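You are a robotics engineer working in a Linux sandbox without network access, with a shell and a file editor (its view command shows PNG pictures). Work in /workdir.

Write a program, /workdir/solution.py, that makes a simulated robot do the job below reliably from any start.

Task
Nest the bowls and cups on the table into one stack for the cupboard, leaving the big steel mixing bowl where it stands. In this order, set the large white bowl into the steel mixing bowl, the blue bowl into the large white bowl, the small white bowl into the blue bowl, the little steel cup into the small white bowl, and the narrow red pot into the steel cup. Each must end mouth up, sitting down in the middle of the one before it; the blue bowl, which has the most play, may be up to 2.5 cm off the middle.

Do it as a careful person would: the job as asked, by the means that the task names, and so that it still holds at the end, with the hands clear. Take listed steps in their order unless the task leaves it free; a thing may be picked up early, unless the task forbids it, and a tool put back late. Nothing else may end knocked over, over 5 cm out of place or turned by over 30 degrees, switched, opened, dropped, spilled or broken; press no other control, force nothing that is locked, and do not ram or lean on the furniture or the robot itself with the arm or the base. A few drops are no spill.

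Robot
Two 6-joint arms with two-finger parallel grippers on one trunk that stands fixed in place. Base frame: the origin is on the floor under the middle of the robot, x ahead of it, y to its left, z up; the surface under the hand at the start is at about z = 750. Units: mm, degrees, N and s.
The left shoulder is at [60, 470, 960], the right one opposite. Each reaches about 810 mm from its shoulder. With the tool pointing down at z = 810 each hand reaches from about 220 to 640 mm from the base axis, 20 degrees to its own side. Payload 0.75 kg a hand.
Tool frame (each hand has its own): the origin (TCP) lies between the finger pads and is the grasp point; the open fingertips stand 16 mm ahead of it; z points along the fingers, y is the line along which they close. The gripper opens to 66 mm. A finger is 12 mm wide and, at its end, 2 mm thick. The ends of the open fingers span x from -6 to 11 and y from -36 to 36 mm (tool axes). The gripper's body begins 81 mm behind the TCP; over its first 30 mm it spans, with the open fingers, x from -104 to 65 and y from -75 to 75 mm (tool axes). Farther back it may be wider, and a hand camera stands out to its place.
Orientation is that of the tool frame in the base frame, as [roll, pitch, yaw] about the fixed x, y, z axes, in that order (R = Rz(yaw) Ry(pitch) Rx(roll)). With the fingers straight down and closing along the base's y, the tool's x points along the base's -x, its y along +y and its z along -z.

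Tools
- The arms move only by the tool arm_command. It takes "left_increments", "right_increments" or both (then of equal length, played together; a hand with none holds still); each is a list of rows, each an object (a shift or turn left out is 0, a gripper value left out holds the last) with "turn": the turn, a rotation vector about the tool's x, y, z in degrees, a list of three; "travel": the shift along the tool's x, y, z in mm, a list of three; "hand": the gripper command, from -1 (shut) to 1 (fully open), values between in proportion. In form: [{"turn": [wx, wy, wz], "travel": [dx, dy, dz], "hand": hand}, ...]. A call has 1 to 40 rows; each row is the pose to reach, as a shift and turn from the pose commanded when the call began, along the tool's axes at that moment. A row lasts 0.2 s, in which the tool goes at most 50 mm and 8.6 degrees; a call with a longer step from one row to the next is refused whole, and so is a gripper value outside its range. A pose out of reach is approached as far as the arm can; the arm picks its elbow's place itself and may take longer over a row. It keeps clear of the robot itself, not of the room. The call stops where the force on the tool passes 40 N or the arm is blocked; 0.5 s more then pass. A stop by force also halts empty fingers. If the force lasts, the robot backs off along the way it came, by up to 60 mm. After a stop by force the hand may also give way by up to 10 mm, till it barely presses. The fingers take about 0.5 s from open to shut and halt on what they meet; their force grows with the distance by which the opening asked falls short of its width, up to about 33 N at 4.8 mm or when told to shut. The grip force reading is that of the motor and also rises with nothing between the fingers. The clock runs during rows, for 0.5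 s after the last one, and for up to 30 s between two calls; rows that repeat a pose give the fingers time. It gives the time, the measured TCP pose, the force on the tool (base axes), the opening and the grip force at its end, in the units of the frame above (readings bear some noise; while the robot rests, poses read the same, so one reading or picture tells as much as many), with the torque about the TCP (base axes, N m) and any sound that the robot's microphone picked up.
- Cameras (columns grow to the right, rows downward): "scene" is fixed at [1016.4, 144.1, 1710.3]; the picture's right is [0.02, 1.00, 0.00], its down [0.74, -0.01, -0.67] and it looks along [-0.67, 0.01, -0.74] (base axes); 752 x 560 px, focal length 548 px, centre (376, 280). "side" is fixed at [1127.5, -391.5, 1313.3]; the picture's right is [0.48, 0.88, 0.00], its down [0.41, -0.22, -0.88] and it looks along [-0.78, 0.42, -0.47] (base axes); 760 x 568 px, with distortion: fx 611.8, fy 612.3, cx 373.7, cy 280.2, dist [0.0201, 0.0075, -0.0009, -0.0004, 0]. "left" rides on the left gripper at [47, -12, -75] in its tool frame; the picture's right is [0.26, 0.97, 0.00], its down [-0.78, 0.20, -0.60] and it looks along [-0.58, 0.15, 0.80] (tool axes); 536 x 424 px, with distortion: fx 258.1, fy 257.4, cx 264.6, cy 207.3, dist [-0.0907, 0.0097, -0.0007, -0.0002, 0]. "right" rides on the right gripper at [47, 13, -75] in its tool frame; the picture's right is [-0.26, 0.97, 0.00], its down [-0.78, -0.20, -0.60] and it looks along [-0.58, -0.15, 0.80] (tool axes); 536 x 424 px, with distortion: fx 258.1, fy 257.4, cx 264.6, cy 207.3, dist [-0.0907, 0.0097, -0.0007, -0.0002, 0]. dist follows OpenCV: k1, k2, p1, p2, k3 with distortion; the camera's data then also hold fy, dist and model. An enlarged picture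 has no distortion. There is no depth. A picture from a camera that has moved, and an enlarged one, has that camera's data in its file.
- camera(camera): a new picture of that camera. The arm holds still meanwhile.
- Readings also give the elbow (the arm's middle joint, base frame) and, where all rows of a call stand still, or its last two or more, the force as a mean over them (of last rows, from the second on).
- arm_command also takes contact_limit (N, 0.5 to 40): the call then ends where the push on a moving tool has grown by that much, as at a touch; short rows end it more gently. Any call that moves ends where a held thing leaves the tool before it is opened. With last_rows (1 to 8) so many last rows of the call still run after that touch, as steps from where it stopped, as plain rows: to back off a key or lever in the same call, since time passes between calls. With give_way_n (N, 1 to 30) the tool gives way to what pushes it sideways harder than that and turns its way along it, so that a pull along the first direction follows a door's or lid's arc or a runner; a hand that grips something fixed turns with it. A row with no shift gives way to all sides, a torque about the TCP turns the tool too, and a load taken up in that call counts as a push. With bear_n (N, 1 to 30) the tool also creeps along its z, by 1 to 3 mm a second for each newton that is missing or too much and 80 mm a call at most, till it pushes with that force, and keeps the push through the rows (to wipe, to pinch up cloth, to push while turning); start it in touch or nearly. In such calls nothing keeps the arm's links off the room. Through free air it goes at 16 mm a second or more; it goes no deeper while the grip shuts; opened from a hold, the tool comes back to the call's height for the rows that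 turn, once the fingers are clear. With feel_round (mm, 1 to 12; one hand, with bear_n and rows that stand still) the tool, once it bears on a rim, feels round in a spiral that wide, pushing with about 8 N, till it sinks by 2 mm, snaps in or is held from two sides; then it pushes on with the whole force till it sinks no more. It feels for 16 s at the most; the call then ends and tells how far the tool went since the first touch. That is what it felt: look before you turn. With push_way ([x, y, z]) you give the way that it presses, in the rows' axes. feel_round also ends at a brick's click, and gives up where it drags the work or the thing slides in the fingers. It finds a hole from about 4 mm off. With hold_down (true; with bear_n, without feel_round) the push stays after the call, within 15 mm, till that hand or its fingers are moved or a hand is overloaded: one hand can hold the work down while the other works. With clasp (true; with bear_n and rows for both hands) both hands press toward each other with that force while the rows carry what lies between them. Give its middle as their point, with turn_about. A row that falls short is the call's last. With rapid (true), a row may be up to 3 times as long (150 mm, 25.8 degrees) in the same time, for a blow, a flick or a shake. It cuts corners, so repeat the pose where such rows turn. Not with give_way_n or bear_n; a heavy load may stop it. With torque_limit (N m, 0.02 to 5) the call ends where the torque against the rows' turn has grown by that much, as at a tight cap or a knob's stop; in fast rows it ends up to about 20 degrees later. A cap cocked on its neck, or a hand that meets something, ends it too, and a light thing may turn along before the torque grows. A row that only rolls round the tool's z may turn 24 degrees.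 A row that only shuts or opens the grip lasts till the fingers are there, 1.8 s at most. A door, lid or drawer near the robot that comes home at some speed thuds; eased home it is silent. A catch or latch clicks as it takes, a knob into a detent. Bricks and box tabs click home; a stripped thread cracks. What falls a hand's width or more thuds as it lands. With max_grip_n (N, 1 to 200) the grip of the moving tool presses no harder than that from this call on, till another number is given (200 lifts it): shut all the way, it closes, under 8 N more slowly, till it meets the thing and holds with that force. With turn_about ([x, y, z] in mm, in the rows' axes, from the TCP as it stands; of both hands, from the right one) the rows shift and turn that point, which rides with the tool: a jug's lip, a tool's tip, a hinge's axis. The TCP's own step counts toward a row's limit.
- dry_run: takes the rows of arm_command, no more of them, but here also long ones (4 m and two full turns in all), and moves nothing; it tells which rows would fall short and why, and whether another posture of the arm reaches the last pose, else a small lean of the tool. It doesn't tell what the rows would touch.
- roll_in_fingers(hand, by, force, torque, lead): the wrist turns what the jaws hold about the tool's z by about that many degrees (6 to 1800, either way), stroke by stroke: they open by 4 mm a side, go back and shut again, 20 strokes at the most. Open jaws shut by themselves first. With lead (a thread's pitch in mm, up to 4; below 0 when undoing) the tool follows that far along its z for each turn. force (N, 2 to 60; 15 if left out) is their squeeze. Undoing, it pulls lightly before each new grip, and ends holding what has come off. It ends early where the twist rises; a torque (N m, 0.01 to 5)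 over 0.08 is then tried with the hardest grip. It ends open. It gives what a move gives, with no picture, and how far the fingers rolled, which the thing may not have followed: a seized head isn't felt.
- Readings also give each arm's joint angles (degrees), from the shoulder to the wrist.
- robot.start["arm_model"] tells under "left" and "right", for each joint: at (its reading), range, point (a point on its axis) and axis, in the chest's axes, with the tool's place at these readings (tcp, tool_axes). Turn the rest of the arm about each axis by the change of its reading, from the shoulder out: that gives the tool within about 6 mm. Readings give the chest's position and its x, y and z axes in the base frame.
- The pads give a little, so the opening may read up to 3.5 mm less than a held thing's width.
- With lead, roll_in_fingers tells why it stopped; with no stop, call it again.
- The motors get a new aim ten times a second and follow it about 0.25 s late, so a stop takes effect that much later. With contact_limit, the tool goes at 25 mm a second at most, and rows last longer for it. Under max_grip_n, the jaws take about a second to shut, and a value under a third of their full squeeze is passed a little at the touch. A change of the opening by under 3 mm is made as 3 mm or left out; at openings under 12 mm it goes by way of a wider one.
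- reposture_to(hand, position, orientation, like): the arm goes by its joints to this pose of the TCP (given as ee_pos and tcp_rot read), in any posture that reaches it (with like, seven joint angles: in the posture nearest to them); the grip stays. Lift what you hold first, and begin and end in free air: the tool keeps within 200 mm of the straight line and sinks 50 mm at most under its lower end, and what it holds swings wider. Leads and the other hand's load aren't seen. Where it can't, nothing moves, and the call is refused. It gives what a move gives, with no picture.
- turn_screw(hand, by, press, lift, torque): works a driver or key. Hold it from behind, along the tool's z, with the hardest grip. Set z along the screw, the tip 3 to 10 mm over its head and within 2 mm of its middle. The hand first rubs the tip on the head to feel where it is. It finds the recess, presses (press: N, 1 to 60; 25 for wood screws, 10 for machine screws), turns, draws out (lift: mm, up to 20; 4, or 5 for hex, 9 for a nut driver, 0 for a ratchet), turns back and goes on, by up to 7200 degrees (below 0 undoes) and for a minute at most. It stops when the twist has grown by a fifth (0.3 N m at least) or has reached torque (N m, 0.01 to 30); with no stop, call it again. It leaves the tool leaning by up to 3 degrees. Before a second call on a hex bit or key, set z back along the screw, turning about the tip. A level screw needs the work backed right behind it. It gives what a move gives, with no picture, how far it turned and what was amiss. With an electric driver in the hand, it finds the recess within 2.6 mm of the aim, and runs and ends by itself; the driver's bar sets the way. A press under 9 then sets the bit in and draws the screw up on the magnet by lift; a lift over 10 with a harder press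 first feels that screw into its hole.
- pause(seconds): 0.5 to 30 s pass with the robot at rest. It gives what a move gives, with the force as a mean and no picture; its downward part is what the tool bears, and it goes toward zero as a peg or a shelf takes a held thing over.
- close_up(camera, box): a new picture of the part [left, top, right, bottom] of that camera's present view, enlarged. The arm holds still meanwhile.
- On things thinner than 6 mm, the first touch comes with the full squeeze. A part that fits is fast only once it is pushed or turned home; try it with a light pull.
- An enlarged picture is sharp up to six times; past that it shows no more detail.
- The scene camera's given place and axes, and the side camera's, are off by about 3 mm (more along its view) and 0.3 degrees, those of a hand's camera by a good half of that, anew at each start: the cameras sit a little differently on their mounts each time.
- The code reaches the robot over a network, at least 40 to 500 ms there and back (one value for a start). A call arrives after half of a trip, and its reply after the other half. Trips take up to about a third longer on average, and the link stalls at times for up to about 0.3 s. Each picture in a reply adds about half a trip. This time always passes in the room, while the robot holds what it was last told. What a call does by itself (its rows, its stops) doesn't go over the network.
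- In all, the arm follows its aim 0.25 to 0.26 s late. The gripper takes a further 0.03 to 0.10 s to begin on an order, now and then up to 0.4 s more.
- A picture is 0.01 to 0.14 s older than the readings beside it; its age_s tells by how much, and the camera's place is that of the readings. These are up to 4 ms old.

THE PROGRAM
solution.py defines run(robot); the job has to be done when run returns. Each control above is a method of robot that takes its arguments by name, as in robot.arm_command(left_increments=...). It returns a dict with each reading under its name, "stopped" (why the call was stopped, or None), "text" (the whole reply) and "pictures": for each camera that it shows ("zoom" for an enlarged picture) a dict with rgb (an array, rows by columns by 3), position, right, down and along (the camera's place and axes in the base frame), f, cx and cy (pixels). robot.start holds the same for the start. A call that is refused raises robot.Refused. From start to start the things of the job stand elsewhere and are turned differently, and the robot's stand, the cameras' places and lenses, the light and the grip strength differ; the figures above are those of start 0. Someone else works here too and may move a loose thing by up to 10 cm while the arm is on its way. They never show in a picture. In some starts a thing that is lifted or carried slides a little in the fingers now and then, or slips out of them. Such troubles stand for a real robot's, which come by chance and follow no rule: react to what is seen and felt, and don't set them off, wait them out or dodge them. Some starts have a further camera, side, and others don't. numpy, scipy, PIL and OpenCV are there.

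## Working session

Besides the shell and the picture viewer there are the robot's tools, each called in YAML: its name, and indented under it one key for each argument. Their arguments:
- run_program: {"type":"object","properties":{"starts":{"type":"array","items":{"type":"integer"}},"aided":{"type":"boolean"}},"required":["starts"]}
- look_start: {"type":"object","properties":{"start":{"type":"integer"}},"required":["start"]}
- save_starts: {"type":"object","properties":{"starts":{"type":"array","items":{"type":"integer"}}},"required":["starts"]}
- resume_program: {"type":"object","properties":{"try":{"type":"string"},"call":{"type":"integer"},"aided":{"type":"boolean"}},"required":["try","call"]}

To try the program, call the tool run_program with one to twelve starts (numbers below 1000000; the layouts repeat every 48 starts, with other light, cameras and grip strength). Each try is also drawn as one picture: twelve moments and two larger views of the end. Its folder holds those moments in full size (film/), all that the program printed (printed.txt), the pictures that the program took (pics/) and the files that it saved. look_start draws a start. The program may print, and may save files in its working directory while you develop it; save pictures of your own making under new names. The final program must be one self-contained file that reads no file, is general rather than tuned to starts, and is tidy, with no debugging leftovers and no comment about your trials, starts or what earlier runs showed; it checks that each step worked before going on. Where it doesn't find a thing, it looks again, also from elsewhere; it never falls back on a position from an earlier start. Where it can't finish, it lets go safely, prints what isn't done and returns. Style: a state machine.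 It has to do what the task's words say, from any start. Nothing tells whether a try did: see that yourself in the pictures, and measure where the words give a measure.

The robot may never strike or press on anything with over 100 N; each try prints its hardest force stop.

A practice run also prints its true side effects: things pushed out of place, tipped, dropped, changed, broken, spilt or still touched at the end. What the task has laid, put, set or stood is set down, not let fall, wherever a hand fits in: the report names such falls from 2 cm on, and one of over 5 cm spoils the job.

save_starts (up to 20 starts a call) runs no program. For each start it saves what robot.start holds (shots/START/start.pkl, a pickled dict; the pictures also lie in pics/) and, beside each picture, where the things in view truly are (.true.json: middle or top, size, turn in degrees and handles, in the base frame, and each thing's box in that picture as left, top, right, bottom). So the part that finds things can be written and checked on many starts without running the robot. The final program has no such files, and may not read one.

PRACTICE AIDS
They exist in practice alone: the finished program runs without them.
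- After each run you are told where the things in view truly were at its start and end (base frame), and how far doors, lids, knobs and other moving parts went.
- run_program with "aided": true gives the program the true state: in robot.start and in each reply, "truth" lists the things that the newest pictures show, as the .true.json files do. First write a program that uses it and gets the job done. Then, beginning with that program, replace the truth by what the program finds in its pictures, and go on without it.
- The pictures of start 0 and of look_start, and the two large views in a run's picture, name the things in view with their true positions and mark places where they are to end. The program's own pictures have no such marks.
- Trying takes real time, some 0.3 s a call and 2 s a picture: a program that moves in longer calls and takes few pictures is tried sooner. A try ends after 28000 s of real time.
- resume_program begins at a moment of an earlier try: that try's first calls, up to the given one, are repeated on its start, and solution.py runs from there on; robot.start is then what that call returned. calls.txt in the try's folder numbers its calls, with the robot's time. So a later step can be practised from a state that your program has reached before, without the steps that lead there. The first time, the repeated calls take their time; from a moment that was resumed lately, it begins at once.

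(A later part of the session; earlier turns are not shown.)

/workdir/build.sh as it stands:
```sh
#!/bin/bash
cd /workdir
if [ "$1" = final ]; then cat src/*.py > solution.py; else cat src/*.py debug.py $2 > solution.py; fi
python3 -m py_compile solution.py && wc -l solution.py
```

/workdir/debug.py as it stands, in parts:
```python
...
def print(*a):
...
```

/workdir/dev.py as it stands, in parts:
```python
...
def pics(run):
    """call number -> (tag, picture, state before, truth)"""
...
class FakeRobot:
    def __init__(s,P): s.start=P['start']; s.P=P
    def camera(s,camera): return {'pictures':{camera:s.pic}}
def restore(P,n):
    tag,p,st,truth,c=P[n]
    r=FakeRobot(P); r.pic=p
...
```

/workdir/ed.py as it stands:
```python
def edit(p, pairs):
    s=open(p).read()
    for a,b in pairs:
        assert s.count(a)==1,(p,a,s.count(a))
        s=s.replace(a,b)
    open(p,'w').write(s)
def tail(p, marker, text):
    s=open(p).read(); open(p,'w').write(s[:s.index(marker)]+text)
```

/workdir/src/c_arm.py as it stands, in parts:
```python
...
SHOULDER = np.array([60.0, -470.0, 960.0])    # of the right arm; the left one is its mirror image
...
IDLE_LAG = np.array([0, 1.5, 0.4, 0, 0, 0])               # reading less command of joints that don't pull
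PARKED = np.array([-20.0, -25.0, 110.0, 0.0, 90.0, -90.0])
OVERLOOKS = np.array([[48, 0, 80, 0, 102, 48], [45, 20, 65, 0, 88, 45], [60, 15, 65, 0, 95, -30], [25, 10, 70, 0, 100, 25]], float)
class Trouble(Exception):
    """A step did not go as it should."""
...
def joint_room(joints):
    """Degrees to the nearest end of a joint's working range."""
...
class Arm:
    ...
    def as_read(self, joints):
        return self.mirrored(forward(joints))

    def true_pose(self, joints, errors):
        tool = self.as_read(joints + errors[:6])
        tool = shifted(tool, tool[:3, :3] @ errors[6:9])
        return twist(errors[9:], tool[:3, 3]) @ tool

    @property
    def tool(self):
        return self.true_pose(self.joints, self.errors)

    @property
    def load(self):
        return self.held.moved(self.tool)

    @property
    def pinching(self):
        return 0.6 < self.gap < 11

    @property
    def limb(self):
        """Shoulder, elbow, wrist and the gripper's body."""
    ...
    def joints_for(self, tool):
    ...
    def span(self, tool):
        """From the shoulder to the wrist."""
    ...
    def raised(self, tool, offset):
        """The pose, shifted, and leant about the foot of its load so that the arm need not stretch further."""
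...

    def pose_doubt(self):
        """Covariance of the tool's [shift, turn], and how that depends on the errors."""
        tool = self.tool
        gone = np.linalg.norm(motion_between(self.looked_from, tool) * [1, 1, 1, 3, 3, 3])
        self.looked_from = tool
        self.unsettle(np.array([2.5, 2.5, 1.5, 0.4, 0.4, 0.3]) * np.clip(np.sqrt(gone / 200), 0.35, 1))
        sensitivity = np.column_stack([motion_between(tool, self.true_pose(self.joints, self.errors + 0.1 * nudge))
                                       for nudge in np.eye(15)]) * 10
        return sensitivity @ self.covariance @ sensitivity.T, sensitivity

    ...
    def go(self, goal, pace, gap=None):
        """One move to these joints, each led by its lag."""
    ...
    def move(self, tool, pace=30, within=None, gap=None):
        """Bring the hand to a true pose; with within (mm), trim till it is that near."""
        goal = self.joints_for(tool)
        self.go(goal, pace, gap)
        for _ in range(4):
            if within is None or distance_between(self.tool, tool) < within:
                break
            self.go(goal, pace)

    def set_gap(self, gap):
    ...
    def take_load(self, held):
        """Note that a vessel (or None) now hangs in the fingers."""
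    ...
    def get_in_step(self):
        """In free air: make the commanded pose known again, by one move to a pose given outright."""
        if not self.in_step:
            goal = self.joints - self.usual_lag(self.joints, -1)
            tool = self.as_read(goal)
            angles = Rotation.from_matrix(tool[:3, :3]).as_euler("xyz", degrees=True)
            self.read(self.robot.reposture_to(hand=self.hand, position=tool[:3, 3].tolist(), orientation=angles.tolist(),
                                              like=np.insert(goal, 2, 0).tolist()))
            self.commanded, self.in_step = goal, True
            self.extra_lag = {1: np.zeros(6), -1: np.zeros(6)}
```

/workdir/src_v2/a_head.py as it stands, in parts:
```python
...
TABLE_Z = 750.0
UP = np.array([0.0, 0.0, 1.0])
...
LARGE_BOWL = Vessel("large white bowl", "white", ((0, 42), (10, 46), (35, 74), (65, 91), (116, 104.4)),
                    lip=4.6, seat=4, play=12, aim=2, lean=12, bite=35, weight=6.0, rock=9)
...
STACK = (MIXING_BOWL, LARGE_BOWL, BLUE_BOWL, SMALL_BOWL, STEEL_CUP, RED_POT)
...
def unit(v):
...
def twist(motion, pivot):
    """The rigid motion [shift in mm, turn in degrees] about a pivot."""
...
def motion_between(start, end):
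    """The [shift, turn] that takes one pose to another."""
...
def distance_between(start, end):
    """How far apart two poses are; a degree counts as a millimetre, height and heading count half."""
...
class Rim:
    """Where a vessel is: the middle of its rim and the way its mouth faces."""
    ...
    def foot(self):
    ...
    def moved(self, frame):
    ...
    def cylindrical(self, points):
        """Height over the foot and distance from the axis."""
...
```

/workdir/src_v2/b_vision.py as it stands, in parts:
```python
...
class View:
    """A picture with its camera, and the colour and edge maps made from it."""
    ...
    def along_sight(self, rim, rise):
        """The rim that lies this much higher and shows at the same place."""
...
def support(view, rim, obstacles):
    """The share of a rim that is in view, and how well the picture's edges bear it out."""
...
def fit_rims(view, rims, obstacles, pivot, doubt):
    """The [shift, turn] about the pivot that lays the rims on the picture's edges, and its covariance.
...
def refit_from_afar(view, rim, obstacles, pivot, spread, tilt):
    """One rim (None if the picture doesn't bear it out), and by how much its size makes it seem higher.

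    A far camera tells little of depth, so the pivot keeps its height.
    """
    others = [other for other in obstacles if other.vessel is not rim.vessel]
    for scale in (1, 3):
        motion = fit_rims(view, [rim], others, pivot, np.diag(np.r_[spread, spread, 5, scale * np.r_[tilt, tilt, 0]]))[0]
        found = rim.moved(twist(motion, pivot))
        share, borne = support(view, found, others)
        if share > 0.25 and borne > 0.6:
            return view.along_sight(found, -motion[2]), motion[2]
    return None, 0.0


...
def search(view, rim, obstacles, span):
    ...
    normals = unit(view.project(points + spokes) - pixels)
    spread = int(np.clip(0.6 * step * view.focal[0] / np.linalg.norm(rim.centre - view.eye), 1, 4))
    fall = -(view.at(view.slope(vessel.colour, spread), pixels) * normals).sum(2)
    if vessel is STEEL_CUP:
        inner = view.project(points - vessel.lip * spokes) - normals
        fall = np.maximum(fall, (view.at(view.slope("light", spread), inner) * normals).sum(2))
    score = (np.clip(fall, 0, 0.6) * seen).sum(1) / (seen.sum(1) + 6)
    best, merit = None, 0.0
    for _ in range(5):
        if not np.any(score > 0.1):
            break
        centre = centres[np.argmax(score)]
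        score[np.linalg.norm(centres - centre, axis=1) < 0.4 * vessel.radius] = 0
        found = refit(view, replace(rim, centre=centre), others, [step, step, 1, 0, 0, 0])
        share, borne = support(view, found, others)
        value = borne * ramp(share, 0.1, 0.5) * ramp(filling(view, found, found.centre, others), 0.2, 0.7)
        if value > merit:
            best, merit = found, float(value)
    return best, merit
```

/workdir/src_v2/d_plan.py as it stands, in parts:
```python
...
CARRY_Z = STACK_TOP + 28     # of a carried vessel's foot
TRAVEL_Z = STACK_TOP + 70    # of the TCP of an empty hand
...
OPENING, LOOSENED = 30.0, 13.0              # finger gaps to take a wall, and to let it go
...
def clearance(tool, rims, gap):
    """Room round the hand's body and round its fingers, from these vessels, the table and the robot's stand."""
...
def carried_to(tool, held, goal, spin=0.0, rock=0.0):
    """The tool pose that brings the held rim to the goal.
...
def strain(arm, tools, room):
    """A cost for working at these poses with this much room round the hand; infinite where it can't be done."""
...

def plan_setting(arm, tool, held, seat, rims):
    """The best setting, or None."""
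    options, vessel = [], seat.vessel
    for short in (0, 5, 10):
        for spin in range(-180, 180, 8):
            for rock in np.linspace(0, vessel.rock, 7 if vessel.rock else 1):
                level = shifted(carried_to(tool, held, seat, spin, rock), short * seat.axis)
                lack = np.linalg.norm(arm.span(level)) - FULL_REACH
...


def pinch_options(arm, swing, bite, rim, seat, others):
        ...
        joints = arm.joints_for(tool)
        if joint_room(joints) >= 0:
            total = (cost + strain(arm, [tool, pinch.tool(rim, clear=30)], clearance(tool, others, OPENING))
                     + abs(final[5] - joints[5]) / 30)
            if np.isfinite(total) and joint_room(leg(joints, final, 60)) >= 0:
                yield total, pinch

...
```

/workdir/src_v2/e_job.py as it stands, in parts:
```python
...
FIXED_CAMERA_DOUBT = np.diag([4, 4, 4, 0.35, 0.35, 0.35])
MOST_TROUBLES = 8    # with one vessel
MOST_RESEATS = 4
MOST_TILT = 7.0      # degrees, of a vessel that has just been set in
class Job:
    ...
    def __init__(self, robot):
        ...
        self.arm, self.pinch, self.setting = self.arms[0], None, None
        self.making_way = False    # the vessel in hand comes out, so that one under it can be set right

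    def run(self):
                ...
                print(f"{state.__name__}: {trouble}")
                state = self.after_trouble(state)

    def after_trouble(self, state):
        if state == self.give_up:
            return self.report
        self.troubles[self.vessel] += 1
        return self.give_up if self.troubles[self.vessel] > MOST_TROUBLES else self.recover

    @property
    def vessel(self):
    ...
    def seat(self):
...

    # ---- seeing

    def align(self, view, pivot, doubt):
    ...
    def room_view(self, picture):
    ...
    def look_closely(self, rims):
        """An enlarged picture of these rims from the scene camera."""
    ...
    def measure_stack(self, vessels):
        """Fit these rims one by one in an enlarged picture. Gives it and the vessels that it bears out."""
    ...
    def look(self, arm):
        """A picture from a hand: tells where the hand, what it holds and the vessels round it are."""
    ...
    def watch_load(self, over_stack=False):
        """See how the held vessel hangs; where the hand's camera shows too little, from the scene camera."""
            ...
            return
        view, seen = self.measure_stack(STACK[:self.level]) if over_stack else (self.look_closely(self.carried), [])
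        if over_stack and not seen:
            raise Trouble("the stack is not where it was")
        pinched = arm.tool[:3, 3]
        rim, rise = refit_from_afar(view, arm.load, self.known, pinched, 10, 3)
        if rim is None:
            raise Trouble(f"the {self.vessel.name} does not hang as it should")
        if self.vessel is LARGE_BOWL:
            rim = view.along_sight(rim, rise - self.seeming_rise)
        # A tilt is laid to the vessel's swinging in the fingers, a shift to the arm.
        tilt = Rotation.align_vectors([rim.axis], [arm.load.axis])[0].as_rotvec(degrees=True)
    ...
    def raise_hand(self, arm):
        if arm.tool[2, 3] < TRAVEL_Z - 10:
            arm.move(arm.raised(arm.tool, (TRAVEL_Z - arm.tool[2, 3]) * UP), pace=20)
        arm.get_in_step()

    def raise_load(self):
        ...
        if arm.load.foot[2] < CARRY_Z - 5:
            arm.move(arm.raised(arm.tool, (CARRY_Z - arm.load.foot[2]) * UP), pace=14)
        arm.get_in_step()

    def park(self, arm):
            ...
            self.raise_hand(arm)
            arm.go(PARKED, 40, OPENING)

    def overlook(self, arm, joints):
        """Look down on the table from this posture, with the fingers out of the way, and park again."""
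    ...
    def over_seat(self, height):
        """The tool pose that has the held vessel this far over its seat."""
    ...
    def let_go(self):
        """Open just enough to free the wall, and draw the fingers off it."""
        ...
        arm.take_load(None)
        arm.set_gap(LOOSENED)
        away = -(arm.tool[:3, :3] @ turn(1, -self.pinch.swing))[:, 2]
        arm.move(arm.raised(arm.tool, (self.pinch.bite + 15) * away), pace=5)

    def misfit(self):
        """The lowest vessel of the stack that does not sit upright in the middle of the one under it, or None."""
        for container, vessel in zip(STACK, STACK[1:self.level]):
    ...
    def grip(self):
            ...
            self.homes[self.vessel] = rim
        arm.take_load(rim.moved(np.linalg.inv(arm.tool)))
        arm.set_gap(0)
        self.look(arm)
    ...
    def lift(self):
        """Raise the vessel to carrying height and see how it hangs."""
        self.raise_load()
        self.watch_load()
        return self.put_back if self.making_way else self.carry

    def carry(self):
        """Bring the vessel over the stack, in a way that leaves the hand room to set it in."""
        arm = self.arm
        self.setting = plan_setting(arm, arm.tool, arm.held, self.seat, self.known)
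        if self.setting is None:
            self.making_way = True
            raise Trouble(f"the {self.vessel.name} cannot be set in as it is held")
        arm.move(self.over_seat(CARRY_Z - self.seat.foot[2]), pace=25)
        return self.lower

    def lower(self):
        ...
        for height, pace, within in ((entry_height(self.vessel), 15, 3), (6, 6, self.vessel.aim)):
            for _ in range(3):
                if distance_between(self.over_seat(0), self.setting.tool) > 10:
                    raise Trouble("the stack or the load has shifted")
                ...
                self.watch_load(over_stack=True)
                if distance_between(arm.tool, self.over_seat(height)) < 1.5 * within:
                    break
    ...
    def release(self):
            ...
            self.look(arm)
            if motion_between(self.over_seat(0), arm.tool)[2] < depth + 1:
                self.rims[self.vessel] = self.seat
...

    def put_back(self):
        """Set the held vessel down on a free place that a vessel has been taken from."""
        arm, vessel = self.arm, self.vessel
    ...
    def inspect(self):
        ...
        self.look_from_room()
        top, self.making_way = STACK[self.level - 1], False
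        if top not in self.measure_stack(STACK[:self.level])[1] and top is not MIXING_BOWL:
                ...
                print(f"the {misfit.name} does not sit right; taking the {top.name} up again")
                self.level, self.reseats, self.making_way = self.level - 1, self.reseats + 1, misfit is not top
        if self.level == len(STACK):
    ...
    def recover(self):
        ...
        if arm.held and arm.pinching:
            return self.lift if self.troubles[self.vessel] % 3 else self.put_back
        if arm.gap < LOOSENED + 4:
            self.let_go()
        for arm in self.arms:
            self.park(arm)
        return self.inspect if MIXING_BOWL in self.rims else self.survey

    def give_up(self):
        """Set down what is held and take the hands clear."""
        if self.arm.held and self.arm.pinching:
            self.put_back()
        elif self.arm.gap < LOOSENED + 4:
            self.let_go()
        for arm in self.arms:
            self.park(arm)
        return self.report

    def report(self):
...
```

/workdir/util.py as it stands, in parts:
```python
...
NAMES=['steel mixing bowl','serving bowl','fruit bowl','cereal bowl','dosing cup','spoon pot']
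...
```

```bash
cd /workdir && cp -r src src_v3 && cat > /tmp/e1.py <<'EOF'
from ed import *
edit('src/c_arm.py', [
("""PARKED = np.array(""", """ARM_WEIGHT, MOST_BURDEN = 15.4, 11.2    # N as if at the wrist; N m against which the shoulder still rises
PARKED = np.array("""),
("""    def pose_doubt(self):
""", """    def burden(self, tool, load):
        \"\"\"The torque that the arm at this pose and its load put on the shoulder.\"\"\"
        lever = load.centre * [1, -self.side, 1] - SHOULDER
        return (ARM_WEIGHT * np.hypot(*self.span(tool)[:2]) + load.vessel.weight * np.hypot(*lever[:2])) / 1000

    def spared(self, tool):
        \"\"\"The pose, leant about the foot of a load too heavy for the shoulder, so that the shoulder need not rise.\"\"\"
        load = self.held and self.held.moved(tool)
        if load and self.burden(tool, load) > MOST_BURDEN:
            for lean in np.arange(0, 5, 0.2):
                leant = twist(np.r_[0, 0, 0, lean * unit(np.cross(UP, self.span(tool)))], load.foot) @ tool
                joints = self.joints_for(leant)
                if joints[1] > self.joints[1] - 0.05 and joint_room(joints) > -2:
                    return leant
        return tool

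    def miss(self, tool):
        return distance_between(self.tool, self.spared(tool))

    def pose_doubt(self):
"""),
("""        goal = self.joints_for(tool)
        self.go(goal, pace, gap)
        for _ in range(4):
            if within is None or distance_between(self.tool, tool) < within:
                break
            self.go(goal, pace)
""", """        for _ in range(5):
            self.go(self.joints_for(self.spared(tool)), pace, gap)
            if within is None or self.miss(tool) < within:
                break
"""),
("""\"\"\"In free air: make""", """\"\"\"Empty and in free air: make"""),
])
edit('src/d_plan.py', [
("""def plan_setting(arm, tool, held, seat, rims):""", """def plan_setting(arm, tool, held, seat, rims, most_spin=176):"""),
("""range(-180, 180, 8):""", """range(-most_spin, most_spin + 1, 8):"""),
("""        if joint_room(joints) >= 0:
            total = (cost + strain(arm, [tool, pinch.tool(rim, clear=30)], clearance(tool, others, OPENING))
                     + abs(final[5] - joints[5]) / 30)
""", """        spare = MOST_BURDEN - arm.burden(tool, rim)
        if joint_room(joints) >= 0 and spare > -0.3:
            total = (cost + strain(arm, [tool, pinch.tool(rim, clear=30)], clearance(tool, others, OPENING))
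                     + abs(final[5] - joints[5]) / 30 + 30 * max(0.9 - spare, 0))
"""),
])
edit('src/e_job.py', [
("""MOST_TROUBLES = 8    # with one vessel
""", """MOST_TROUBLES = 12   # with one vessel
MOST_FUMBLES = 3     # with one grip
"""),
("""        self.making_way = False    # the vessel in hand comes out, so that one under it can be set right
""", """        self.fumbles = 0           # troubles since the fingers last shut
        self.setting_aside = False    # the vessel in hand goes on the table instead of into the stack
"""),
("""        if state == self.give_up:
            return self.report
        self.troubles[self.vessel] += 1
        return self.give_up if self.troubles[self.vessel] > MOST_TROUBLES else self.recover
""", """        self.troubles[self.vessel] += 1
        self.fumbles += 1
        return self.give_up if self.troubles[self.vessel] > MOST_TROUBLES else self.recover
"""),
("""                state = self.after_trouble(state)

    def after_trouble(self, state):
        self.troubles[self.vessel] += 1
        self.fumbles += 1
        return self.give_up if self.troubles[self.vessel] > MOST_TROUBLES else self.recover
""", """                self.troubles[self.vessel] += 1
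                self.fumbles += 1
                state = self.give_up if self.troubles[self.vessel] > MOST_TROUBLES else self.recover
"""),
("""    # ---- seeing
""", """    @property
    def arrived(self):
        \"\"\"Whether the held vessel hangs over its seat.\"\"\"
        return self.seat.cylindrical(self.arm.load.foot)[1] < 30

    # ---- seeing
"""),
("""        view, seen = self.measure_stack(STACK[:self.level]) if over_stack else (self.look_closely(self.carried), [])
        if over_stack and not seen:
            raise Trouble("the stack is not where it was")
""", """        view, stack = self.measure_stack(STACK[:self.level]) if over_stack else (self.look_closely(self.carried), [])
        if over_stack and not stack and not any(vessel in seen for vessel in STACK[:self.level]):
            raise Trouble("the stack is not where it was")
"""),
("""        if rim is None:
            raise Trouble(f"the {self.vessel.name} does not hang as it should")
""", """        if rim is None:
            if self.vessel in seen or support(view, arm.load, self.known)[0] < 0.35:
                return
            raise Trouble(f"the {self.vessel.name} does not hang as it should")
"""),
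("""            arm.move(arm.raised(arm.tool, (TRAVEL_Z - arm.tool[2, 3]) * UP), pace=20)
        arm.get_in_step()
""", """            arm.move(arm.raised(arm.tool, (TRAVEL_Z - arm.tool[2, 3]) * UP), pace=20)
"""),
("""pace=14)
        arm.get_in_step()
""", """pace=14)
"""),
("""            arm.go(PARKED, 40, OPENING)
""", """            arm.go(PARKED, 40, OPENING)
        arm.get_in_step()
"""),
("""        arm.take_load(rim.moved(np.linalg.inv(arm.tool)))
""", """        self.fumbles = 0
        arm.take_load(rim.moved(np.linalg.inv(arm.tool)))
"""),
("""return self.put_back if self.making_way else self.carry""", """return self.set_aside if self.setting_aside else self.carry"""),
("""        self.setting = plan_setting(arm, arm.tool, arm.held, self.seat, self.known)
        if self.setting is None:
            self.making_way = True
            raise Trouble(f"the {self.vessel.name} cannot be set in as it is held")
        arm.move(self.over_seat(CARRY_Z - self.seat.foot[2]), pace=25)
""", """        self.setting = plan_setting(arm, arm.tool, arm.held, self.seat, self.known, 16 if inside else 176)
        if self.setting is None:
            self.setting_aside = True
            raise Trouble(f"the {self.vessel.name} cannot be set in as it is held")
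        if not inside:
            arm.move(self.over_seat(CARRY_Z - self.seat.foot[2]), pace=25)
"""),
("""set it in.\"\"\"
        arm = self.arm
""", """set it in.\"\"\"
        arm, inside = self.arm, self.arrived and self.fumbles > 0
"""),
("""            for _ in range(3):
                if distance_between(self.over_seat(0)""", """            for _ in range(3 if arm.load.foot[2] - self.seat.foot[2] > height - 20 else 0):
                if distance_between(self.over_seat(0)"""),
("""distance_between(arm.tool, self.over_seat(height)) < 1.5 * within""", """arm.miss(self.over_seat(height)) < 1.5 * within"""),
("""motion_between(self.over_seat(0), arm.tool)[2] < depth + 1:""", """arm.load.foot[2] < arm.held.moved(self.over_seat(0)).foot[2] + depth + 1:"""),
("""    def put_back(self):
        \"\"\"Set the held vessel down on a free place that a vessel has been taken from.\"\"\"""", """    def set_aside(self):
        \"\"\"Bring the held vessel over a free place that a vessel has been taken from.\"\"\""""),
("""        self.raise_load()
        for height, pace in ((CARRY_Z - TABLE_Z, 25), (15, 15), (-3, 4)):
            arm.move(arm.raised(tool, height * UP), pace)
            self.look(arm)
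        self.let_go()
        return self.inspect
""", """        if np.linalg.norm((tool - arm.tool)[:2, 3]) > 20:
            self.raise_load()
            arm.move(arm.raised(tool, (CARRY_Z - TABLE_Z) * UP), pace=25)
        return self.set_down

    def set_down(self):
        \"\"\"Lower the held vessel, upright, onto what is under it, and let go.\"\"\"
        arm, vessel = self.arm, self.vessel
        floor = self.seat.foot[2] if self.arrived else TABLE_Z
        place = Rim(vessel, np.r_[arm.load.foot[:2], floor + vessel.height], UP)
        for height, pace in ((15, 15), (-3, 4)):
            self.look(arm)
            if arm.load.foot[2] > floor + height:
                arm.move(arm.raised(carried_to(arm.tool, arm.held, place), height * UP), pace)
        self.let_go()
        return self.inspect
"""),
("""top, self.making_way = STACK""", """top, self.setting_aside = STACK"""),
("""self.reseats, self.making_way = """, """self.reseats, self.setting_aside = """),
("""            return self.lift if self.troubles[self.vessel] % 3 else self.put_back
        if arm.gap < LOOSENED + 4:
            self.let_go()
        for arm in self.arms:
            self.park(arm)
""", """            if self.fumbles <= MOST_FUMBLES and not self.setting_aside:
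                return self.carry if self.arrived else self.lift
            stuck = self.arrived and arm.burden(arm.tool, arm.load) > MOST_BURDEN
            return self.set_down if stuck else self.set_aside
        self.clear_hands()
"""),
("""        if self.arm.held and self.arm.pinching:
            self.put_back()
        elif self.arm.gap < LOOSENED + 4:
            self.let_go()
        for arm in self.arms:
            self.park(arm)
        return self.report
""", """        steps = [self.clear_hands] * 3
        if self.arm.held and self.arm.pinching:
            steps = ([] if self.arrived else [self.set_aside]) + [self.set_down] + steps
        for step in steps:
            try:
                step()
            except (Trouble, self.robot.Refused) as trouble:
                print(f"{step.__name__}: {trouble}")
        return self.report
"""),
("""    def misfit(self):
""", """    def clear_hands(self):
        if self.arm.gap < LOOSENED + 4 and self.arm.tool[2, 3] < TRAVEL_Z - 10 or self.arm.held:
            self.let_go()
        for arm in self.arms:
            self.park(arm)

    def misfit(self):
"""),
])
EOF
PYTHONPATH=. python3 /tmp/e1.py && ./build.sh && cat util.py && cat t_depth.py
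```

```text
1455 solution.py
import pickle, json, numpy as np, glob, os
NAMES=['steel mixing bowl','serving bowl','fruit bowl','cereal bowl','dosing cup','spoon pot']
def load(i):
    s=pickle.load(open(f'shots/{i}/start.pkl','rb'))
    T={}
    for f in glob.glob(f'shots/{i}/pics/*.true.json'):
        for t in json.load(open(f))['things']:
            if 'centre' in t: T[t['name']]=t
    return s,T
import cv2
def loadpic(path):
    p=json.load(open(path[:-4]+'.json'))
    for k in ('position','right','down','along','dist'):
        if k in p: p[k]=np.array(p[k],float)
    p['rgb']=cv2.imread(path)[:,:,::-1].copy()
    return p
def proj(p,X):
    d=np.asarray(X,float)-p['position']
    z=d@p['along']; x=d@p['right']/z; y=d@p['down']/z
    if 'dist' in p:
        k1,k2,p1,p2,k3=p['dist']; r2=x*x+y*y; k=1+k1*r2+k2*r2*r2
        x,y=x*k+2*p1*x*y+p2*(r2+2*x*x),y*k+p1*(r2+2*y*y)+2*p2*x*y
    return np.stack([p['cx']+p['f']*x,p['cy']+p.get('fy',p['f'])*y],-1)
def readlog(d):
    f=open(d+'/log.pkl','rb'); L=[]
    while True:
        try: L.append(pickle.load(f))
        except EOFError: return L
from scipy.spatial.transform import Rotation as Rot
def camtool(o,p,h):
    R=Rot.from_euler('xyz',o[h+'_tcp_rot'],degrees=True).as_matrix()
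    q=dict(p); q['position']=R.T@(p['position']-o[h+'_ee_pos'])
    for k in ('right','down','along'): q[k]=R.T@p[k]
    return q
from dev import *
F=['mixing bowl','serving bowl','fruit bowl','bowl','grinder cup',None]
for run in sys.argv[1:]:
    P=pics(run); print(run, P['start_scene']['position'])
    for n,v in P.items():
        if not isinstance(n,int) or v[4]!='zoom': continue
        tag,p,_,truth,c=v; T={(t['name'],'centre' in t):t for t in truth}
        rims=[]
        for k,(ves,name) in enumerate(zip(STACK,NAMES)):
            t=T.get((name,True))
            if not t: continue
            f=T.get((F[k],False)); ax=unit(np.array(t['centre'])-f['top']) if f and t['tilt'] else UP
            rims.append(Rim(ves,t['centre']+ax*ves.height/2,ax))
        view=View(p); out=f'  {n} {tag[:5]}'
        m,_=fit_rims(view,rims[:3],[],view.eye,np.diag([4,4,4,.35,.35,.35])); 
        fixed=[r.moved(twist(m,view.eye)) for r in rims]
        for r0,r in list(zip(rims,fixed))[:4]:
            oth=[o for o in fixed if o is not r]
            g=refit(view,r,oth,[9,9,9,2,2,0]); sh,b=support(view,g,oth)
            if sh>0.3: out+=f' | {STACK.index(r.vessel)} {sh:.1f}/{b:.2f} depth err {np.linalg.norm(g.centre-view.eye)-np.linalg.norm(r0.centre-view.eye):5.1f}'
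        print(out)
```

```bash
cd /workdir && cat > /tmp/e2.py <<'EOF'
from ed import *
edit('src/e_job.py', [
("""if self.arm.gap < LOOSENED + 4 and self.arm.tool[2, 3] < TRAVEL_Z - 10 or self.arm.held:""", """if self.arm.held or self.arm.gap < LOOSENED + 4:"""),
("""        arm.set_gap(LOOSENED)
""", """        arm.set_gap(max(LOOSENED, arm.gap + 7))
"""),
])
edit('dev.py', [("""    def camera(s,camera): return {'pictures':{camera:s.pic}}
""","""    def camera(s,camera): return {'pictures':{camera:s.pic}}
    def close_up(s,camera,box): return {'pictures':{'zoom':s.zoom}}
""")])
EOF
PYTHONPATH=. python3 /tmp/e2.py; cat > t_afar.py <<'EOF'
from dev import *
import time
for run in sys.argv[1:]:
    P=pics(run); rise=0; out=run[-8:]
    for n,v in P.items():
        if not isinstance(n,int) or v[4]!='zoom': continue
        tag,p,_,truth,c=v; T={t['name']:t for t in truth if 'centre' in t}
        if tag=='choose':
            k=min(m for m in P if isinstance(m,int) and m>n and P[m][2]); job,arm=restore(P,k); r=job.rims[LARGE_BOWL]
            rise=refit_from_afar(View(p),r,job.known,r.centre,7,0.3)[1]; continue
        if n-1 not in P or not P[n-1][2] or not P[n-1][2]['held'] or P[n-1][2]['held'][0]!=1: continue
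        job,arm=restore(P,n-1); job.robot.zoom=p; job.seeming_rise=rise
        for a in job.arms:
            if a is not arm: a.joints=PARKED
        t=time.time()
        try: job.watch_load(tag=='lower')
        except Trouble as e: out+=f' [{e}]'
        r=arm.load; out+=f" | {n} {tag[:3]} {support(job.room_view(p),r,job.known)[1]:.2f} {((r.centre+r.foot)/2-T[NAMES[1]]['centre']).round().astype(int)} {r.tilt-T[NAMES[1]]['tilt']:.0f}"
    import re; print(re.sub(' +',' ',out))
EOF
python3 t_afar.py runs/017_* runs/016_*
```

```text
_start10 | 21 lif 0.97 [ 1 5 -1] 0 | 27 low 1.00 [ 1 5 -3] 0 | 31 low 1.00 [ 1 6 -2] 0
_start11 | 22 lif 1.00 [-2 -3 0] -0 | 28 low 0.97 [-2 -3 0] 0 | 31 low 1.00 [-2 -3 1] 0 | 34 low 1.00 [-2 -3 1] 0
_start28 | 21 lif 0.46 [-4 11 -6] -0 | 27 low 0.83 [-1 3 -2] 0
_start40 | 21 lif 0.28 [ 3 11 -1] -0 | 27 low 0.70 [ 1 8 -1] -0 | 30 low 0.65 [ 1 9 -1] 1 | 33 low 0.68 [ 1 8 -2] 1
7_start6 | 21 lif 0.92 [ 2 4 -1] 0 | 27 low 1.00 [1 7 0] 1 | 30 low 1.00 [2 8 0] -0 | 33 low 1.00 [2 8 1] 1
7_start7 | 21 lif 0.77 [-1 -2 -1] 0 | 27 low 0.90 [ 1 -2 -2] 1 | 30 low 0.92 [ 1 -4 -2] 0 | 33 low 0.95 [ 0 -3 -3] -0
_start74 | 21 lif 0.97 [-3 -3 -2] 0 | 27 low 0.99 [-4 -1 -1] -0 | 31 low 1.00 [-4 -1 -1] 1
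7_start8 | 21 lif 1.00 [-1 -2 0] 0 | 27 low 1.00 [-1 -1 -1] 0 | 30 low 1.00 [-1 -1 0] 1
6_start2 | 21 lif 0.35 [ 2 14 -2] -0 | 27 low 0.61 [ 3 11 -2] -0 | 30 low 0.65 [ 3 11 -3] -0
_start26 | 21 lif 1.00 [ 4 5 -1] 1 | 27 low 1.00 [4 7 0] 0 | 30 low 0.99 [4 8 0] 0
_start39 | 22 lif 1.00 [ 1 2 -1] 0 | 28 low 1.00 [0 3 0] 0 | 31 low 1.00 [0 3 0] 0
_start41 | 21 lif 1.00 [-3 -2 -1] -0 | 27 low 0.99 [-2 -2 -2] -0 | 30 low 1.00 [-3 -1 -2] 1
```

```bash
cd /workdir && cat > /tmp/t1.py <<'EOF'
from dev import *
for run,n in (('runs/017_start28',21),('runs/016_start2',21),('runs/017_start40',21),('runs/017_start7',21)):
    P=pics(run); tag,p,_,truth,c=P[n]; T={t['name']:t for t in truth if 'centre' in t}
    job,arm=restore(P,n-1); job.look(arm); job.arms[1].joints=PARKED
    view=job.room_view(p); 
    for scale in (1,3):
        rim=arm.load; pivot=arm.tool[:3,3]
        for it in range(2):
            m=fit_rims(view,[rim],job.known,pivot,np.diag(np.r_[10,10,5,scale*np.r_[3,3,0]]))[0]
            rim=rim.moved(twist(m,pivot)); pivot=pivot+m[:3]
            print(run,scale,it,m,np.round(support(view,rim,job.known),2),(rim.centre+rim.foot)/2-T[NAMES[1]]['centre'])
EOF
PYTHONPATH=. python3 /tmp/t1.py
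```

```text
Traceback (most recent call last):
  File "/tmp/t1.py", line 1, in <module>
    from dev import *
  File "/workdir/dev.py", line 2, in <module>
    from util import *
  File "/workdir/util.py", line 10, in <module>
    import cv2
ModuleNotFoundError: No module named 'cv2'
```

```bash
cd /workdir && echo $PYTHONPATH; python3 - < /tmp/t1.py
```

```text
runs/017_start28 1 0 [ 0.01  5.43 -0.27  7.54  0.85  0.  ] [0.84 0.89] [-1.32  5.72  0.37]
runs/017_start28 1 1 [ 2.27 -6.05  5.65  0.3  -0.87  0.  ] [0.84 1.  ] [ 1.74 -0.05  5.62]
runs/017_start28 3 0 [-0.13  5.67 -0.34  7.68  0.88  0.  ] [0.84 0.89] [-1.48  6.1   0.06]
runs/017_start28 3 1 [ 2.39 -6.29  5.71  0.15 -0.9   0.  ] [0.84 1.  ] [ 1.74 -0.05  5.62]
runs/016_start2 1 0 [-1.4  -3.18  6.47  1.44 -0.29  0.  ] [0.82 1.  ] [3.11 5.23 4.71]
runs/016_start2 1 1 [ 0.01 -0.27  0.24 -0.02  0.02  0.  ] [0.82 1.  ] [3.11 4.94 4.94]
runs/016_start2 3 0 [-1.41 -3.17  6.46  1.44 -0.29  0.  ] [0.82 1.  ] [3.11 5.24 4.7 ]
runs/016_start2 3 1 [ 0.01 -0.28  0.25 -0.02  0.02  0.  ] [0.82 1.  ] [3.11 4.94 4.94]
runs/017_start40 1 0 [-1.16 -7.05  8.3  -0.09  3.3   0.  ] [0.85 1.  ] [5.21 2.92 5.25]
runs/017_start40 1 1 [ 0.06 -0.2   0.18 -0.02  0.01  0.  ] [0.85 1.  ] [5.25 2.7  5.42]
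runs/017_start40 3 0 [-1.16 -7.06  8.31 -0.09  3.3   0.  ] [0.85 1.  ] [5.21 2.92 5.26]
runs/017_start40 3 1 [ 0.06 -0.2   0.17 -0.02  0.01  0.  ] [0.85 1.  ] [5.26 2.69 5.42]
runs/017_start7 1 0 [3.29 3.41 5.63 4.03 3.88 0.  ] [0.82 0.99] [3.94 1.23 4.45]
runs/017_start7 1 1 [0.09 0.07 0.17 0.03 0.01 0.  ] [0.82 0.99] [4.02 1.33 4.58]
runs/017_start7 3 0 [3.29 3.42 5.66 4.04 3.89 0.  ] [0.82 0.99] [3.93 1.25 4.45]
runs/017_start7 3 1 [0.09 0.06 0.14 0.02 0.   0.  ] [0.82 0.99] [4.01 1.33 4.58]
```

```bash
cd /workdir && python3 - <<'EOF'
from ed import *
edit('src/b_vision.py', [
("""    for scale in (1, 3):
        motion = fit_rims(view, [rim], others, pivot, np.diag(np.r_[spread, spread, 5, scale * np.r_[tilt, tilt, 0]]))[0]
        found = rim.moved(twist(motion, pivot))
        share, borne = support(view, found, others)
        if share > 0.25 and borne > 0.6:
            return view.along_sight(found, -motion[2]), motion[2]
    return None, 0.0
""", """    rise, best = 0.0, 0.0
    for _ in range(2):
        motion = fit_rims(view, [rim], others, pivot, np.diag([spread, spread, 5, tilt, tilt, 0]))[0]
        found = rim.moved(twist(motion, pivot))
        share, borne = support(view, found, others)
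        if share > 0.25 and borne > max(0.6, best + 0.04):
            rim, pivot, rise, best = found, pivot + motion[:3], rise + motion[2], borne
        else:
            tilt *= 3
    return (view.along_sight(rim, -rise) if best else None), rise
""")])
EOF
python3 t_afar.py runs/017_start28 runs/017_start8 runs/017_start7 && OFF=0,0 python3 t_plan.py 28 26 && ./build.sh
```

```text
_start28 | 21 lif 0.47 [-1 5 0] -0 | 27 low 0.83 [-1 3 -2] 0
7_start8 | 21 lif 1.00 [-1 -2 0] 0 | 27 low 1.00 [-1 -1 -1] 0 | 30 low 1.00 [-1 -1 0] 1
7_start7 | 21 lif 0.77 [-1 -2 -1] 0 | 27 low 0.90 [ 1 -2 -2] 1 | 30 low 0.92 [ 1 -4 -2] 0 | 33 low 0.95 [ 0 -3 -3] -0
28 [530. -50.]
 1 l sw18 b35 [ 20 26 97 -5 34 -133] cl[ 87. 174.] -> [ 47 53 42 -12 68 -116] cl[51. 8.] rock7.5 sh0 c19
 2 r sw0 b25 [ 18 25 106 0 35 -91] cl[ 55. 107.] -> [ 41 49 52 0 73 -92] cl[42. 11.] rock12.0 sh0 c12
 3 r sw0 b22 [ 68 43 72 -2 52 -80] cl[47. 13.] -> [ 41 46 57 0 68 -92] cl[44. 8.] rock7.5 sh0 c9
 4 r sw24 b24 [ 58 27 104 -11 24 -150] cl[40. 41.] -> [ 47 50 51 -23 70 -101] cl[26. 11.] rock0.0 sh0 c5
 5 r sw24 b17 [ 53 27 100 0 76 3] cl[ 41. 107.] -> [ 46 48 51 -21 68 -117] cl[46. 9.] rock0.0 sh0 c5
 11.8 | 26 [580. 0.]
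 1 l sw30 b35 [ 19 28 98 -33 28 -101] cl[ 59. 125.] -> [ 44 50 51 -26 59 -109] cl[29. 9.] rock9.0 sh0 c14
 2 r sw30 b25 [ 24 33 98 -41 26 -88] cl[ 49. 125.] -> [ 42 62 32 -15 59 -151] cl[9. 9.] rock18.0 sh0 c102
 3 l sw24 b16 [ 52 37 85 -14 80 0] cl[31. 96.] -> [ 41 59 35 -11 63 -133] cl[25. 5.] rock7.5 sh0 c57
 4 l sw30 b24 [ 54 37 88 -21 27 -138] cl[30. 29.] -> [ 41 61 31 -10 58 -156] cl[13. 10.] rock0.0 sh0 c76
 5 r sw36 b17 [43 35 89 0 90 3] cl[ 74. 168.] -> [ 42 55 42 -11 47 -160] cl[20. 7.] rock0.0 sh0 c28
 17.7 | 1458 solution.py
```

run_program:
  starts: [28,12,13,14,15,16,17,18]
  aided: true

```text
start 28: the program ran to its end; ended at 329 s after 153 calls; force stops 0; side effects: none; picture: runs/025_start28/film.png
truly, at the start (base frame, mm): serving bowl middle [570.0, 210.0, 808.0], turned -90.0 degrees; mixing bowl top [530.0, -50.0, 754.0], turned -90.0 degrees; fruit bowl middle [550.0, -300.0, 786.0], turned -90.0 degrees; serving bowl top [570.0, 210.0, 761.0], turned -90.0 degrees; cereal bowl middle [302.0, 101.0, 785.0], turned -8.0 degrees; fruit bowl top [550.0, -300.0, 761.0], turned -90.0 degrees; dosing cup middle [307.0, -27.0, 788.0], turned 173.0 degrees; bowl top [302.0, 101.0, 761.0], turned -8.0 degrees; spoon pot middle [288.0, -210.0, 793.0], turned 16.0 degrees; grinder cup top [307.0, -27.0, 754.0], turned 173.0 degrees; steel mixing bowl middle [530.0, -50.0, 812.0], turned -90.0 degrees
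truly, at the end (base frame, mm): serving bowl middle [533.0, -49.0, 812.0], turned -89.0 degrees; fruit bowl middle [539.0, -44.0, 801.0], turned -77.0 degrees; cereal bowl middle [541.0, -42.0, 810.0], turned -21.0 degrees; dosing cup middle [541.0, -43.0, 832.0], turned 115.0 degrees; bowl top [541.0, -42.0, 787.0], turned -21.0 degrees; spoon pot middle [542.0, -42.0, 843.0], turned 144.0 degrees; grinder cup top [543.0, -40.0, 798.0], turned 115.0 degrees
Done: all five are nested in the steel mixing bowl

start 12: the program ran to its end; ended at 320 s after 160 calls; force stops 0; side effects: none; picture: runs/025_start12/film.png
truly, at the start (base frame, mm): serving bowl middle [570.0, 260.0, 808.0], turned -90.0 degrees; mixing bowl top [530.0, 0.0, 754.0], turned -90.0 degrees; fruit bowl middle [550.0, -250.0, 786.0], turned -90.0 degrees; serving bowl top [570.0, 260.0, 761.0], turned -90.0 degrees; cereal bowl middle [350.0, 210.0, 785.0], turned -90.0 degrees; fruit bowl top [550.0, -250.0, 761.0], turned -90.0 degrees; dosing cup middle [305.0, -179.0, 788.0], turned -128.0 degrees; bowl top [350.0, 210.0, 761.0], turned -90.0 degrees; spoon pot middle [316.0, -306.0, 793.0], turned -29.0 degrees; grinder cup top [305.0, -179.0, 754.0], turned -128.0 degrees; steel mixing bowl middle [530.0, 0.0, 812.0], turned -90.0 degrees
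truly, at the end (base frame, mm): serving bowl middle [529.0, 3.0, 812.0], turned -101.0 degrees; fruit bowl middle [528.0, -1.0, 801.0], turned -67.0 degrees; serving bowl top [529.0, 3.0, 765.0], turned -101.0 degrees; cereal bowl middle [530.0, 3.0, 810.0], turned -103.0 degrees; fruit bowl top [528.0, -1.0, 776.0], turned -67.0 degrees; dosing cup middle [530.0, 2.0, 832.0], turned 11.0 degrees; bowl top [530.0, 3.0, 787.0], turned -103.0 degrees; spoon pot middle [531.0, 2.0, 843.0], turned 121.0 degrees; grinder cup top [531.0, 6.0, 798.0], turned 11.0 degrees
Done: all five are nested in the steel mixing bowl

start 13: the program ran to its end; ended at 284 s after 152 calls; force stops 0; side effects: none; picture: runs/025_start13/film.png
truly, at the start (base frame, mm): serving bowl middle [520.0, 210.0, 808.0], turned -90.0 degrees; mixing bowl top [480.0, -50.0, 754.0], turned -90.0 degrees; fruit bowl middle [500.0, -300.0, 786.0], turned -90.0 degrees; serving bowl top [520.0, 210.0, 761.0], turned -90.0 degrees; cereal bowl middle [260.0, 133.0, 785.0], turned 95.0 degrees; fruit bowl top [500.0, -300.0, 761.0], turned -90.0 degrees; dosing cup middle [269.0, -81.0, 788.0], turned 115.0 degrees; bowl top [260.0, 133.0, 761.0], turned 95.0 degrees; spoon pot middle [246.0, -270.0, 793.0], turned -120.0 degrees; grinder cup top [269.0, -81.0, 754.0], turned 115.0 degrees; steel mixing bowl middle [480.0, -50.0, 812.0], turned -90.0 degrees
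truly, at the end (base frame, mm): serving bowl middle [478.0, -51.0, 812.0], turned -109.0 degrees; mixing bowl top [480.0, -50.0, 754.0], turned -90.0 degrees; fruit bowl middle [484.0, -46.0, 801.0], turned -81.0 degrees; serving bowl top [478.0, -51.0, 765.0], turned -109.0 degrees; cereal bowl middle [488.0, -45.0, 810.0], turned 64.0 degrees; fruit bowl top [484.0, -46.0, 776.0], turned -81.0 degrees; dosing cup middle [488.0, -46.0, 832.0], turned 73.0 degrees; bowl top [488.0, -45.0, 787.0], turned 64.0 degrees; spoon pot middle [488.0, -46.0, 843.0], turned -15.0 degrees; grinder cup top [489.0, -42.0, 799.0], turned 73.0 degrees
Done: all five are nested in the steel mixing bowl

start 14: the program ran to its end; ended at 293 s after 156 calls; force stops 0; side effects: none; picture: runs/025_start14/film.png
truly, at the start (base frame, mm): serving bowl middle [520.0, 260.0, 808.0], turned -90.0 degrees; mixing bowl top [480.0, 0.0, 754.0], turned -90.0 degrees; fruit bowl middle [500.0, -250.0, 786.0], turned -90.0 degrees; serving bowl top [520.0, 260.0, 761.0], turned -90.0 degrees; cereal bowl middle [300.0, 210.0, 785.0], turned -90.0 degrees; fruit bowl top [500.0, -250.0, 761.0], turned -90.0 degrees; dosing cup middle [261.0, 55.0, 788.0], turned 79.0 degrees; bowl top [300.0, 210.0, 761.0], turned -90.0 degrees; spoon pot middle [280.0, -256.0, 793.0], turned -14.0 degrees; grinder cup top [261.0, 55.0, 754.0], turned 79.0 degrees; steel mixing bowl middle [480.0, 0.0, 812.0], turned -90.0 degrees
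truly, at the end (base frame, mm): serving bowl middle [480.0, -2.0, 812.0], turned -109.0 degrees; mixing bowl top [480.0, 0.0, 754.0], turned -90.0 degrees; fruit bowl middle [481.0, -1.0, 801.0], turned -79.0 degrees; serving bowl top [480.0, -2.0, 765.0], turned -109.0 degrees; cereal bowl middle [485.0, 1.0, 810.0], turned -72.0 degrees; fruit bowl top [481.0, -1.0, 776.0], turned -79.0 degrees; dosing cup middle [485.0, 1.0, 832.0], turned 135.0 degrees; bowl top [485.0, 1.0, 787.0], turned -72.0 degrees; spoon pot middle [484.0, 0.0, 843.0], turned 109.0 degrees; grinder cup top [484.0, 2.0, 798.0], turned 135.0 degrees
Done: all five are nested in the steel mixing bowl

start 15: the program ran to its end; ended at 311 s after 169 calls; force stops 0; side effects: none; picture: runs/025_start15/film.png
truly, at the start (base frame, mm): serving bowl middle [520.0, 310.0, 808.0], turned -90.0 degrees; mixing bowl top [480.0, 50.0, 754.0], turned -90.0 degrees; fruit bowl middle [500.0, -200.0, 786.0], turned -90.0 degrees; serving bowl top [520.0, 310.0, 761.0], turned -90.0 degrees; cereal bowl middle [300.0, 260.0, 785.0], turned -90.0 degrees; fruit bowl top [500.0, -200.0, 761.0], turned -90.0 degrees; dosing cup middle [251.0, 102.0, 788.0], turned 163.0 degrees; bowl top [300.0, 260.0, 761.0], turned -90.0 degrees; spoon pot middle [279.0, -45.0, 793.0], turned -49.0 degrees; grinder cup top [251.0, 102.0, 754.0], turned 163.0 degrees; steel mixing bowl middle [480.0, 50.0, 812.0], turned -90.0 degrees
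truly, at the end (base frame, mm): serving bowl middle [482.0, 49.0, 812.0], turned -132.0 degrees; fruit bowl middle [488.0, 44.0, 801.0], turned -68.0 degrees; cereal bowl middle [491.0, 40.0, 810.0], turned -65.0 degrees; dosing cup middle [490.0, 41.0, 832.0], turned -111.0 degrees; spoon pot middle [492.0, 41.0, 843.0], turned -22.0 degrees
lift: stopped in row 7 (left hand): the held thing left the tool; the commanded pose is now the measured one
Done: all five are nested in the steel mixing bowl

start 16: the program ran to its end; ended at 294 s after 170 calls; force stops 0; side effects: none; picture: runs/025_start16/film.png
truly, at the start (base frame, mm): serving bowl middle [520.0, 210.0, 808.0], turned -90.0 degrees; mixing bowl top [480.0, -50.0, 754.0], turned -90.0 degrees; fruit bowl middle [500.0, -300.0, 786.0], turned -90.0 degrees; serving bowl top [520.0, 210.0, 761.0], turned -90.0 degrees; cereal bowl middle [245.0, 120.0, 785.0], turned -92.0 degrees; fruit bowl top [500.0, -300.0, 761.0], turned -90.0 degrees; dosing cup middle [277.0, -14.0, 788.0], turned -56.0 degrees; bowl top [245.0, 120.0, 761.0], turned -92.0 degrees; spoon pot middle [238.0, -293.0, 793.0], turned 105.0 degrees; grinder cup top [277.0, -14.0, 754.0], turned -56.0 degrees; steel mixing bowl middle [480.0, -50.0, 812.0], turned -90.0 degrees
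truly, at the end (base frame, mm): serving bowl middle [489.0, -45.0, 812.0], turned -108.0 degrees; mixing bowl top [484.0, -51.0, 754.0], turned -92.0 degrees; fruit bowl middle [495.0, -34.0, 801.0], turned -81.0 degrees; serving bowl top [489.0, -45.0, 765.0], turned -108.0 degrees; cereal bowl middle [498.0, -32.0, 810.0], turned -122.0 degrees; fruit bowl top [495.0, -34.0, 776.0], turned -81.0 degrees; dosing cup middle [498.0, -33.0, 832.0], turned -108.0 degrees; bowl top [498.0, -32.0, 787.0], turned -122.0 degrees; spoon pot middle [499.0, -35.0, 843.0], turned -145.0 degrees; grinder cup top [500.0, -29.0, 799.0], turned -108.0 degrees
release: the red pot does not go down on its seat
Done: all five are nested in the steel mixing bowl

start 17: the program ran to its end; ended at 289 s after 159 calls; force stops 0; side effects: none; picture: runs/025_start17/film.png
truly, at the start (base frame, mm): serving bowl middle [520.0, 210.0, 808.0], turned -90.0 degrees; mixing bowl top [480.0, -50.0, 754.0], turned -90.0 degrees; fruit bowl middle [500.0, -300.0, 786.0], turned -90.0 degrees; serving bowl top [520.0, 210.0, 761.0], turned -90.0 degrees; cereal bowl middle [254.0, 166.0, 785.0], turned 89.0 degrees; fruit bowl top [500.0, -300.0, 761.0], turned -90.0 degrees; dosing cup middle [277.0, -5.0, 788.0], turned 177.0 degrees; bowl top [254.0, 166.0, 761.0], turned 89.0 degrees; spoon pot middle [265.0, -237.0, 793.0], turned -33.0 degrees; grinder cup top [277.0, -5.0, 754.0], turned 177.0 degrees; steel mixing bowl middle [480.0, -50.0, 812.0], turned -90.0 degrees
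truly, at the end (base frame, mm): serving bowl middle [489.0, -59.0, 812.0], turned -108.0 degrees; mixing bowl top [487.0, -55.0, 754.0], turned -92.0 degrees; fruit bowl middle [489.0, -54.0, 801.0], turned -83.0 degrees; serving bowl top [489.0, -59.0, 765.0], turned -108.0 degrees; cereal bowl middle [490.0, -52.0, 810.0], turned 60.0 degrees; fruit bowl top [489.0, -54.0, 776.0], turned -83.0 degrees; dosing cup middle [490.0, -53.0, 832.0], turned 150.0 degrees; bowl top [490.0, -52.0, 787.0], turned 60.0 degrees; spoon pot middle [489.0, -52.0, 843.0], turned 54.0 degrees; grinder cup top [491.0, -49.0, 798.0], turned 150.0 degrees
Done: all five are nested in the steel mixing bowl

start 18: the program ran to its end; ended at 306 s after 156 calls; force stops 0; side effects: none; picture: runs/025_start18/film.png
truly, at the start (base frame, mm): serving bowl middle [520.0, 260.0, 808.0], turned -90.0 degrees; mixing bowl top [480.0, 0.0, 754.0], turned -90.0 degrees; fruit bowl middle [500.0, -250.0, 786.0], turned -90.0 degrees; serving bowl top [520.0, 260.0, 761.0], turned -90.0 degrees; cereal bowl middle [258.0, 151.0, 785.0], turned -1.0 degrees; fruit bowl top [500.0, -250.0, 761.0], turned -90.0 degrees; dosing cup middle [243.0, -12.0, 788.0], turned 62.0 degrees; bowl top [258.0, 151.0, 761.0], turned -1.0 degrees; spoon pot middle [254.0, -147.0, 793.0], turned -16.0 degrees; grinder cup top [243.0, -12.0, 754.0], turned 62.0 degrees; steel mixing bowl middle [480.0, 0.0, 812.0], turned -90.0 degrees
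truly, at the end (base frame, mm): serving bowl middle [481.0, 0.0, 812.0], turned -100.0 degrees; mixing bowl top [481.0, -1.0, 754.0], turned -90.0 degrees; fruit bowl middle [479.0, -3.0, 801.0], turned -80.0 degrees; serving bowl top [481.0, 0.0, 765.0], turned -100.0 degrees; cereal bowl middle [479.0, 0.0, 810.0], turned -58.0 degrees; fruit bowl top [479.0, -3.0, 776.0], turned -80.0 degrees; dosing cup middle [479.0, 0.0, 832.0], turned 52.0 degrees; bowl top [479.0, 0.0, 787.0], turned -58.0 degrees; spoon pot middle [479.0, 0.0, 843.0], turned -63.0 degrees; grinder cup top [481.0, 2.0, 798.0], turned 52.0 degrees
Done: all five are nested in the steel mixing bowl
```

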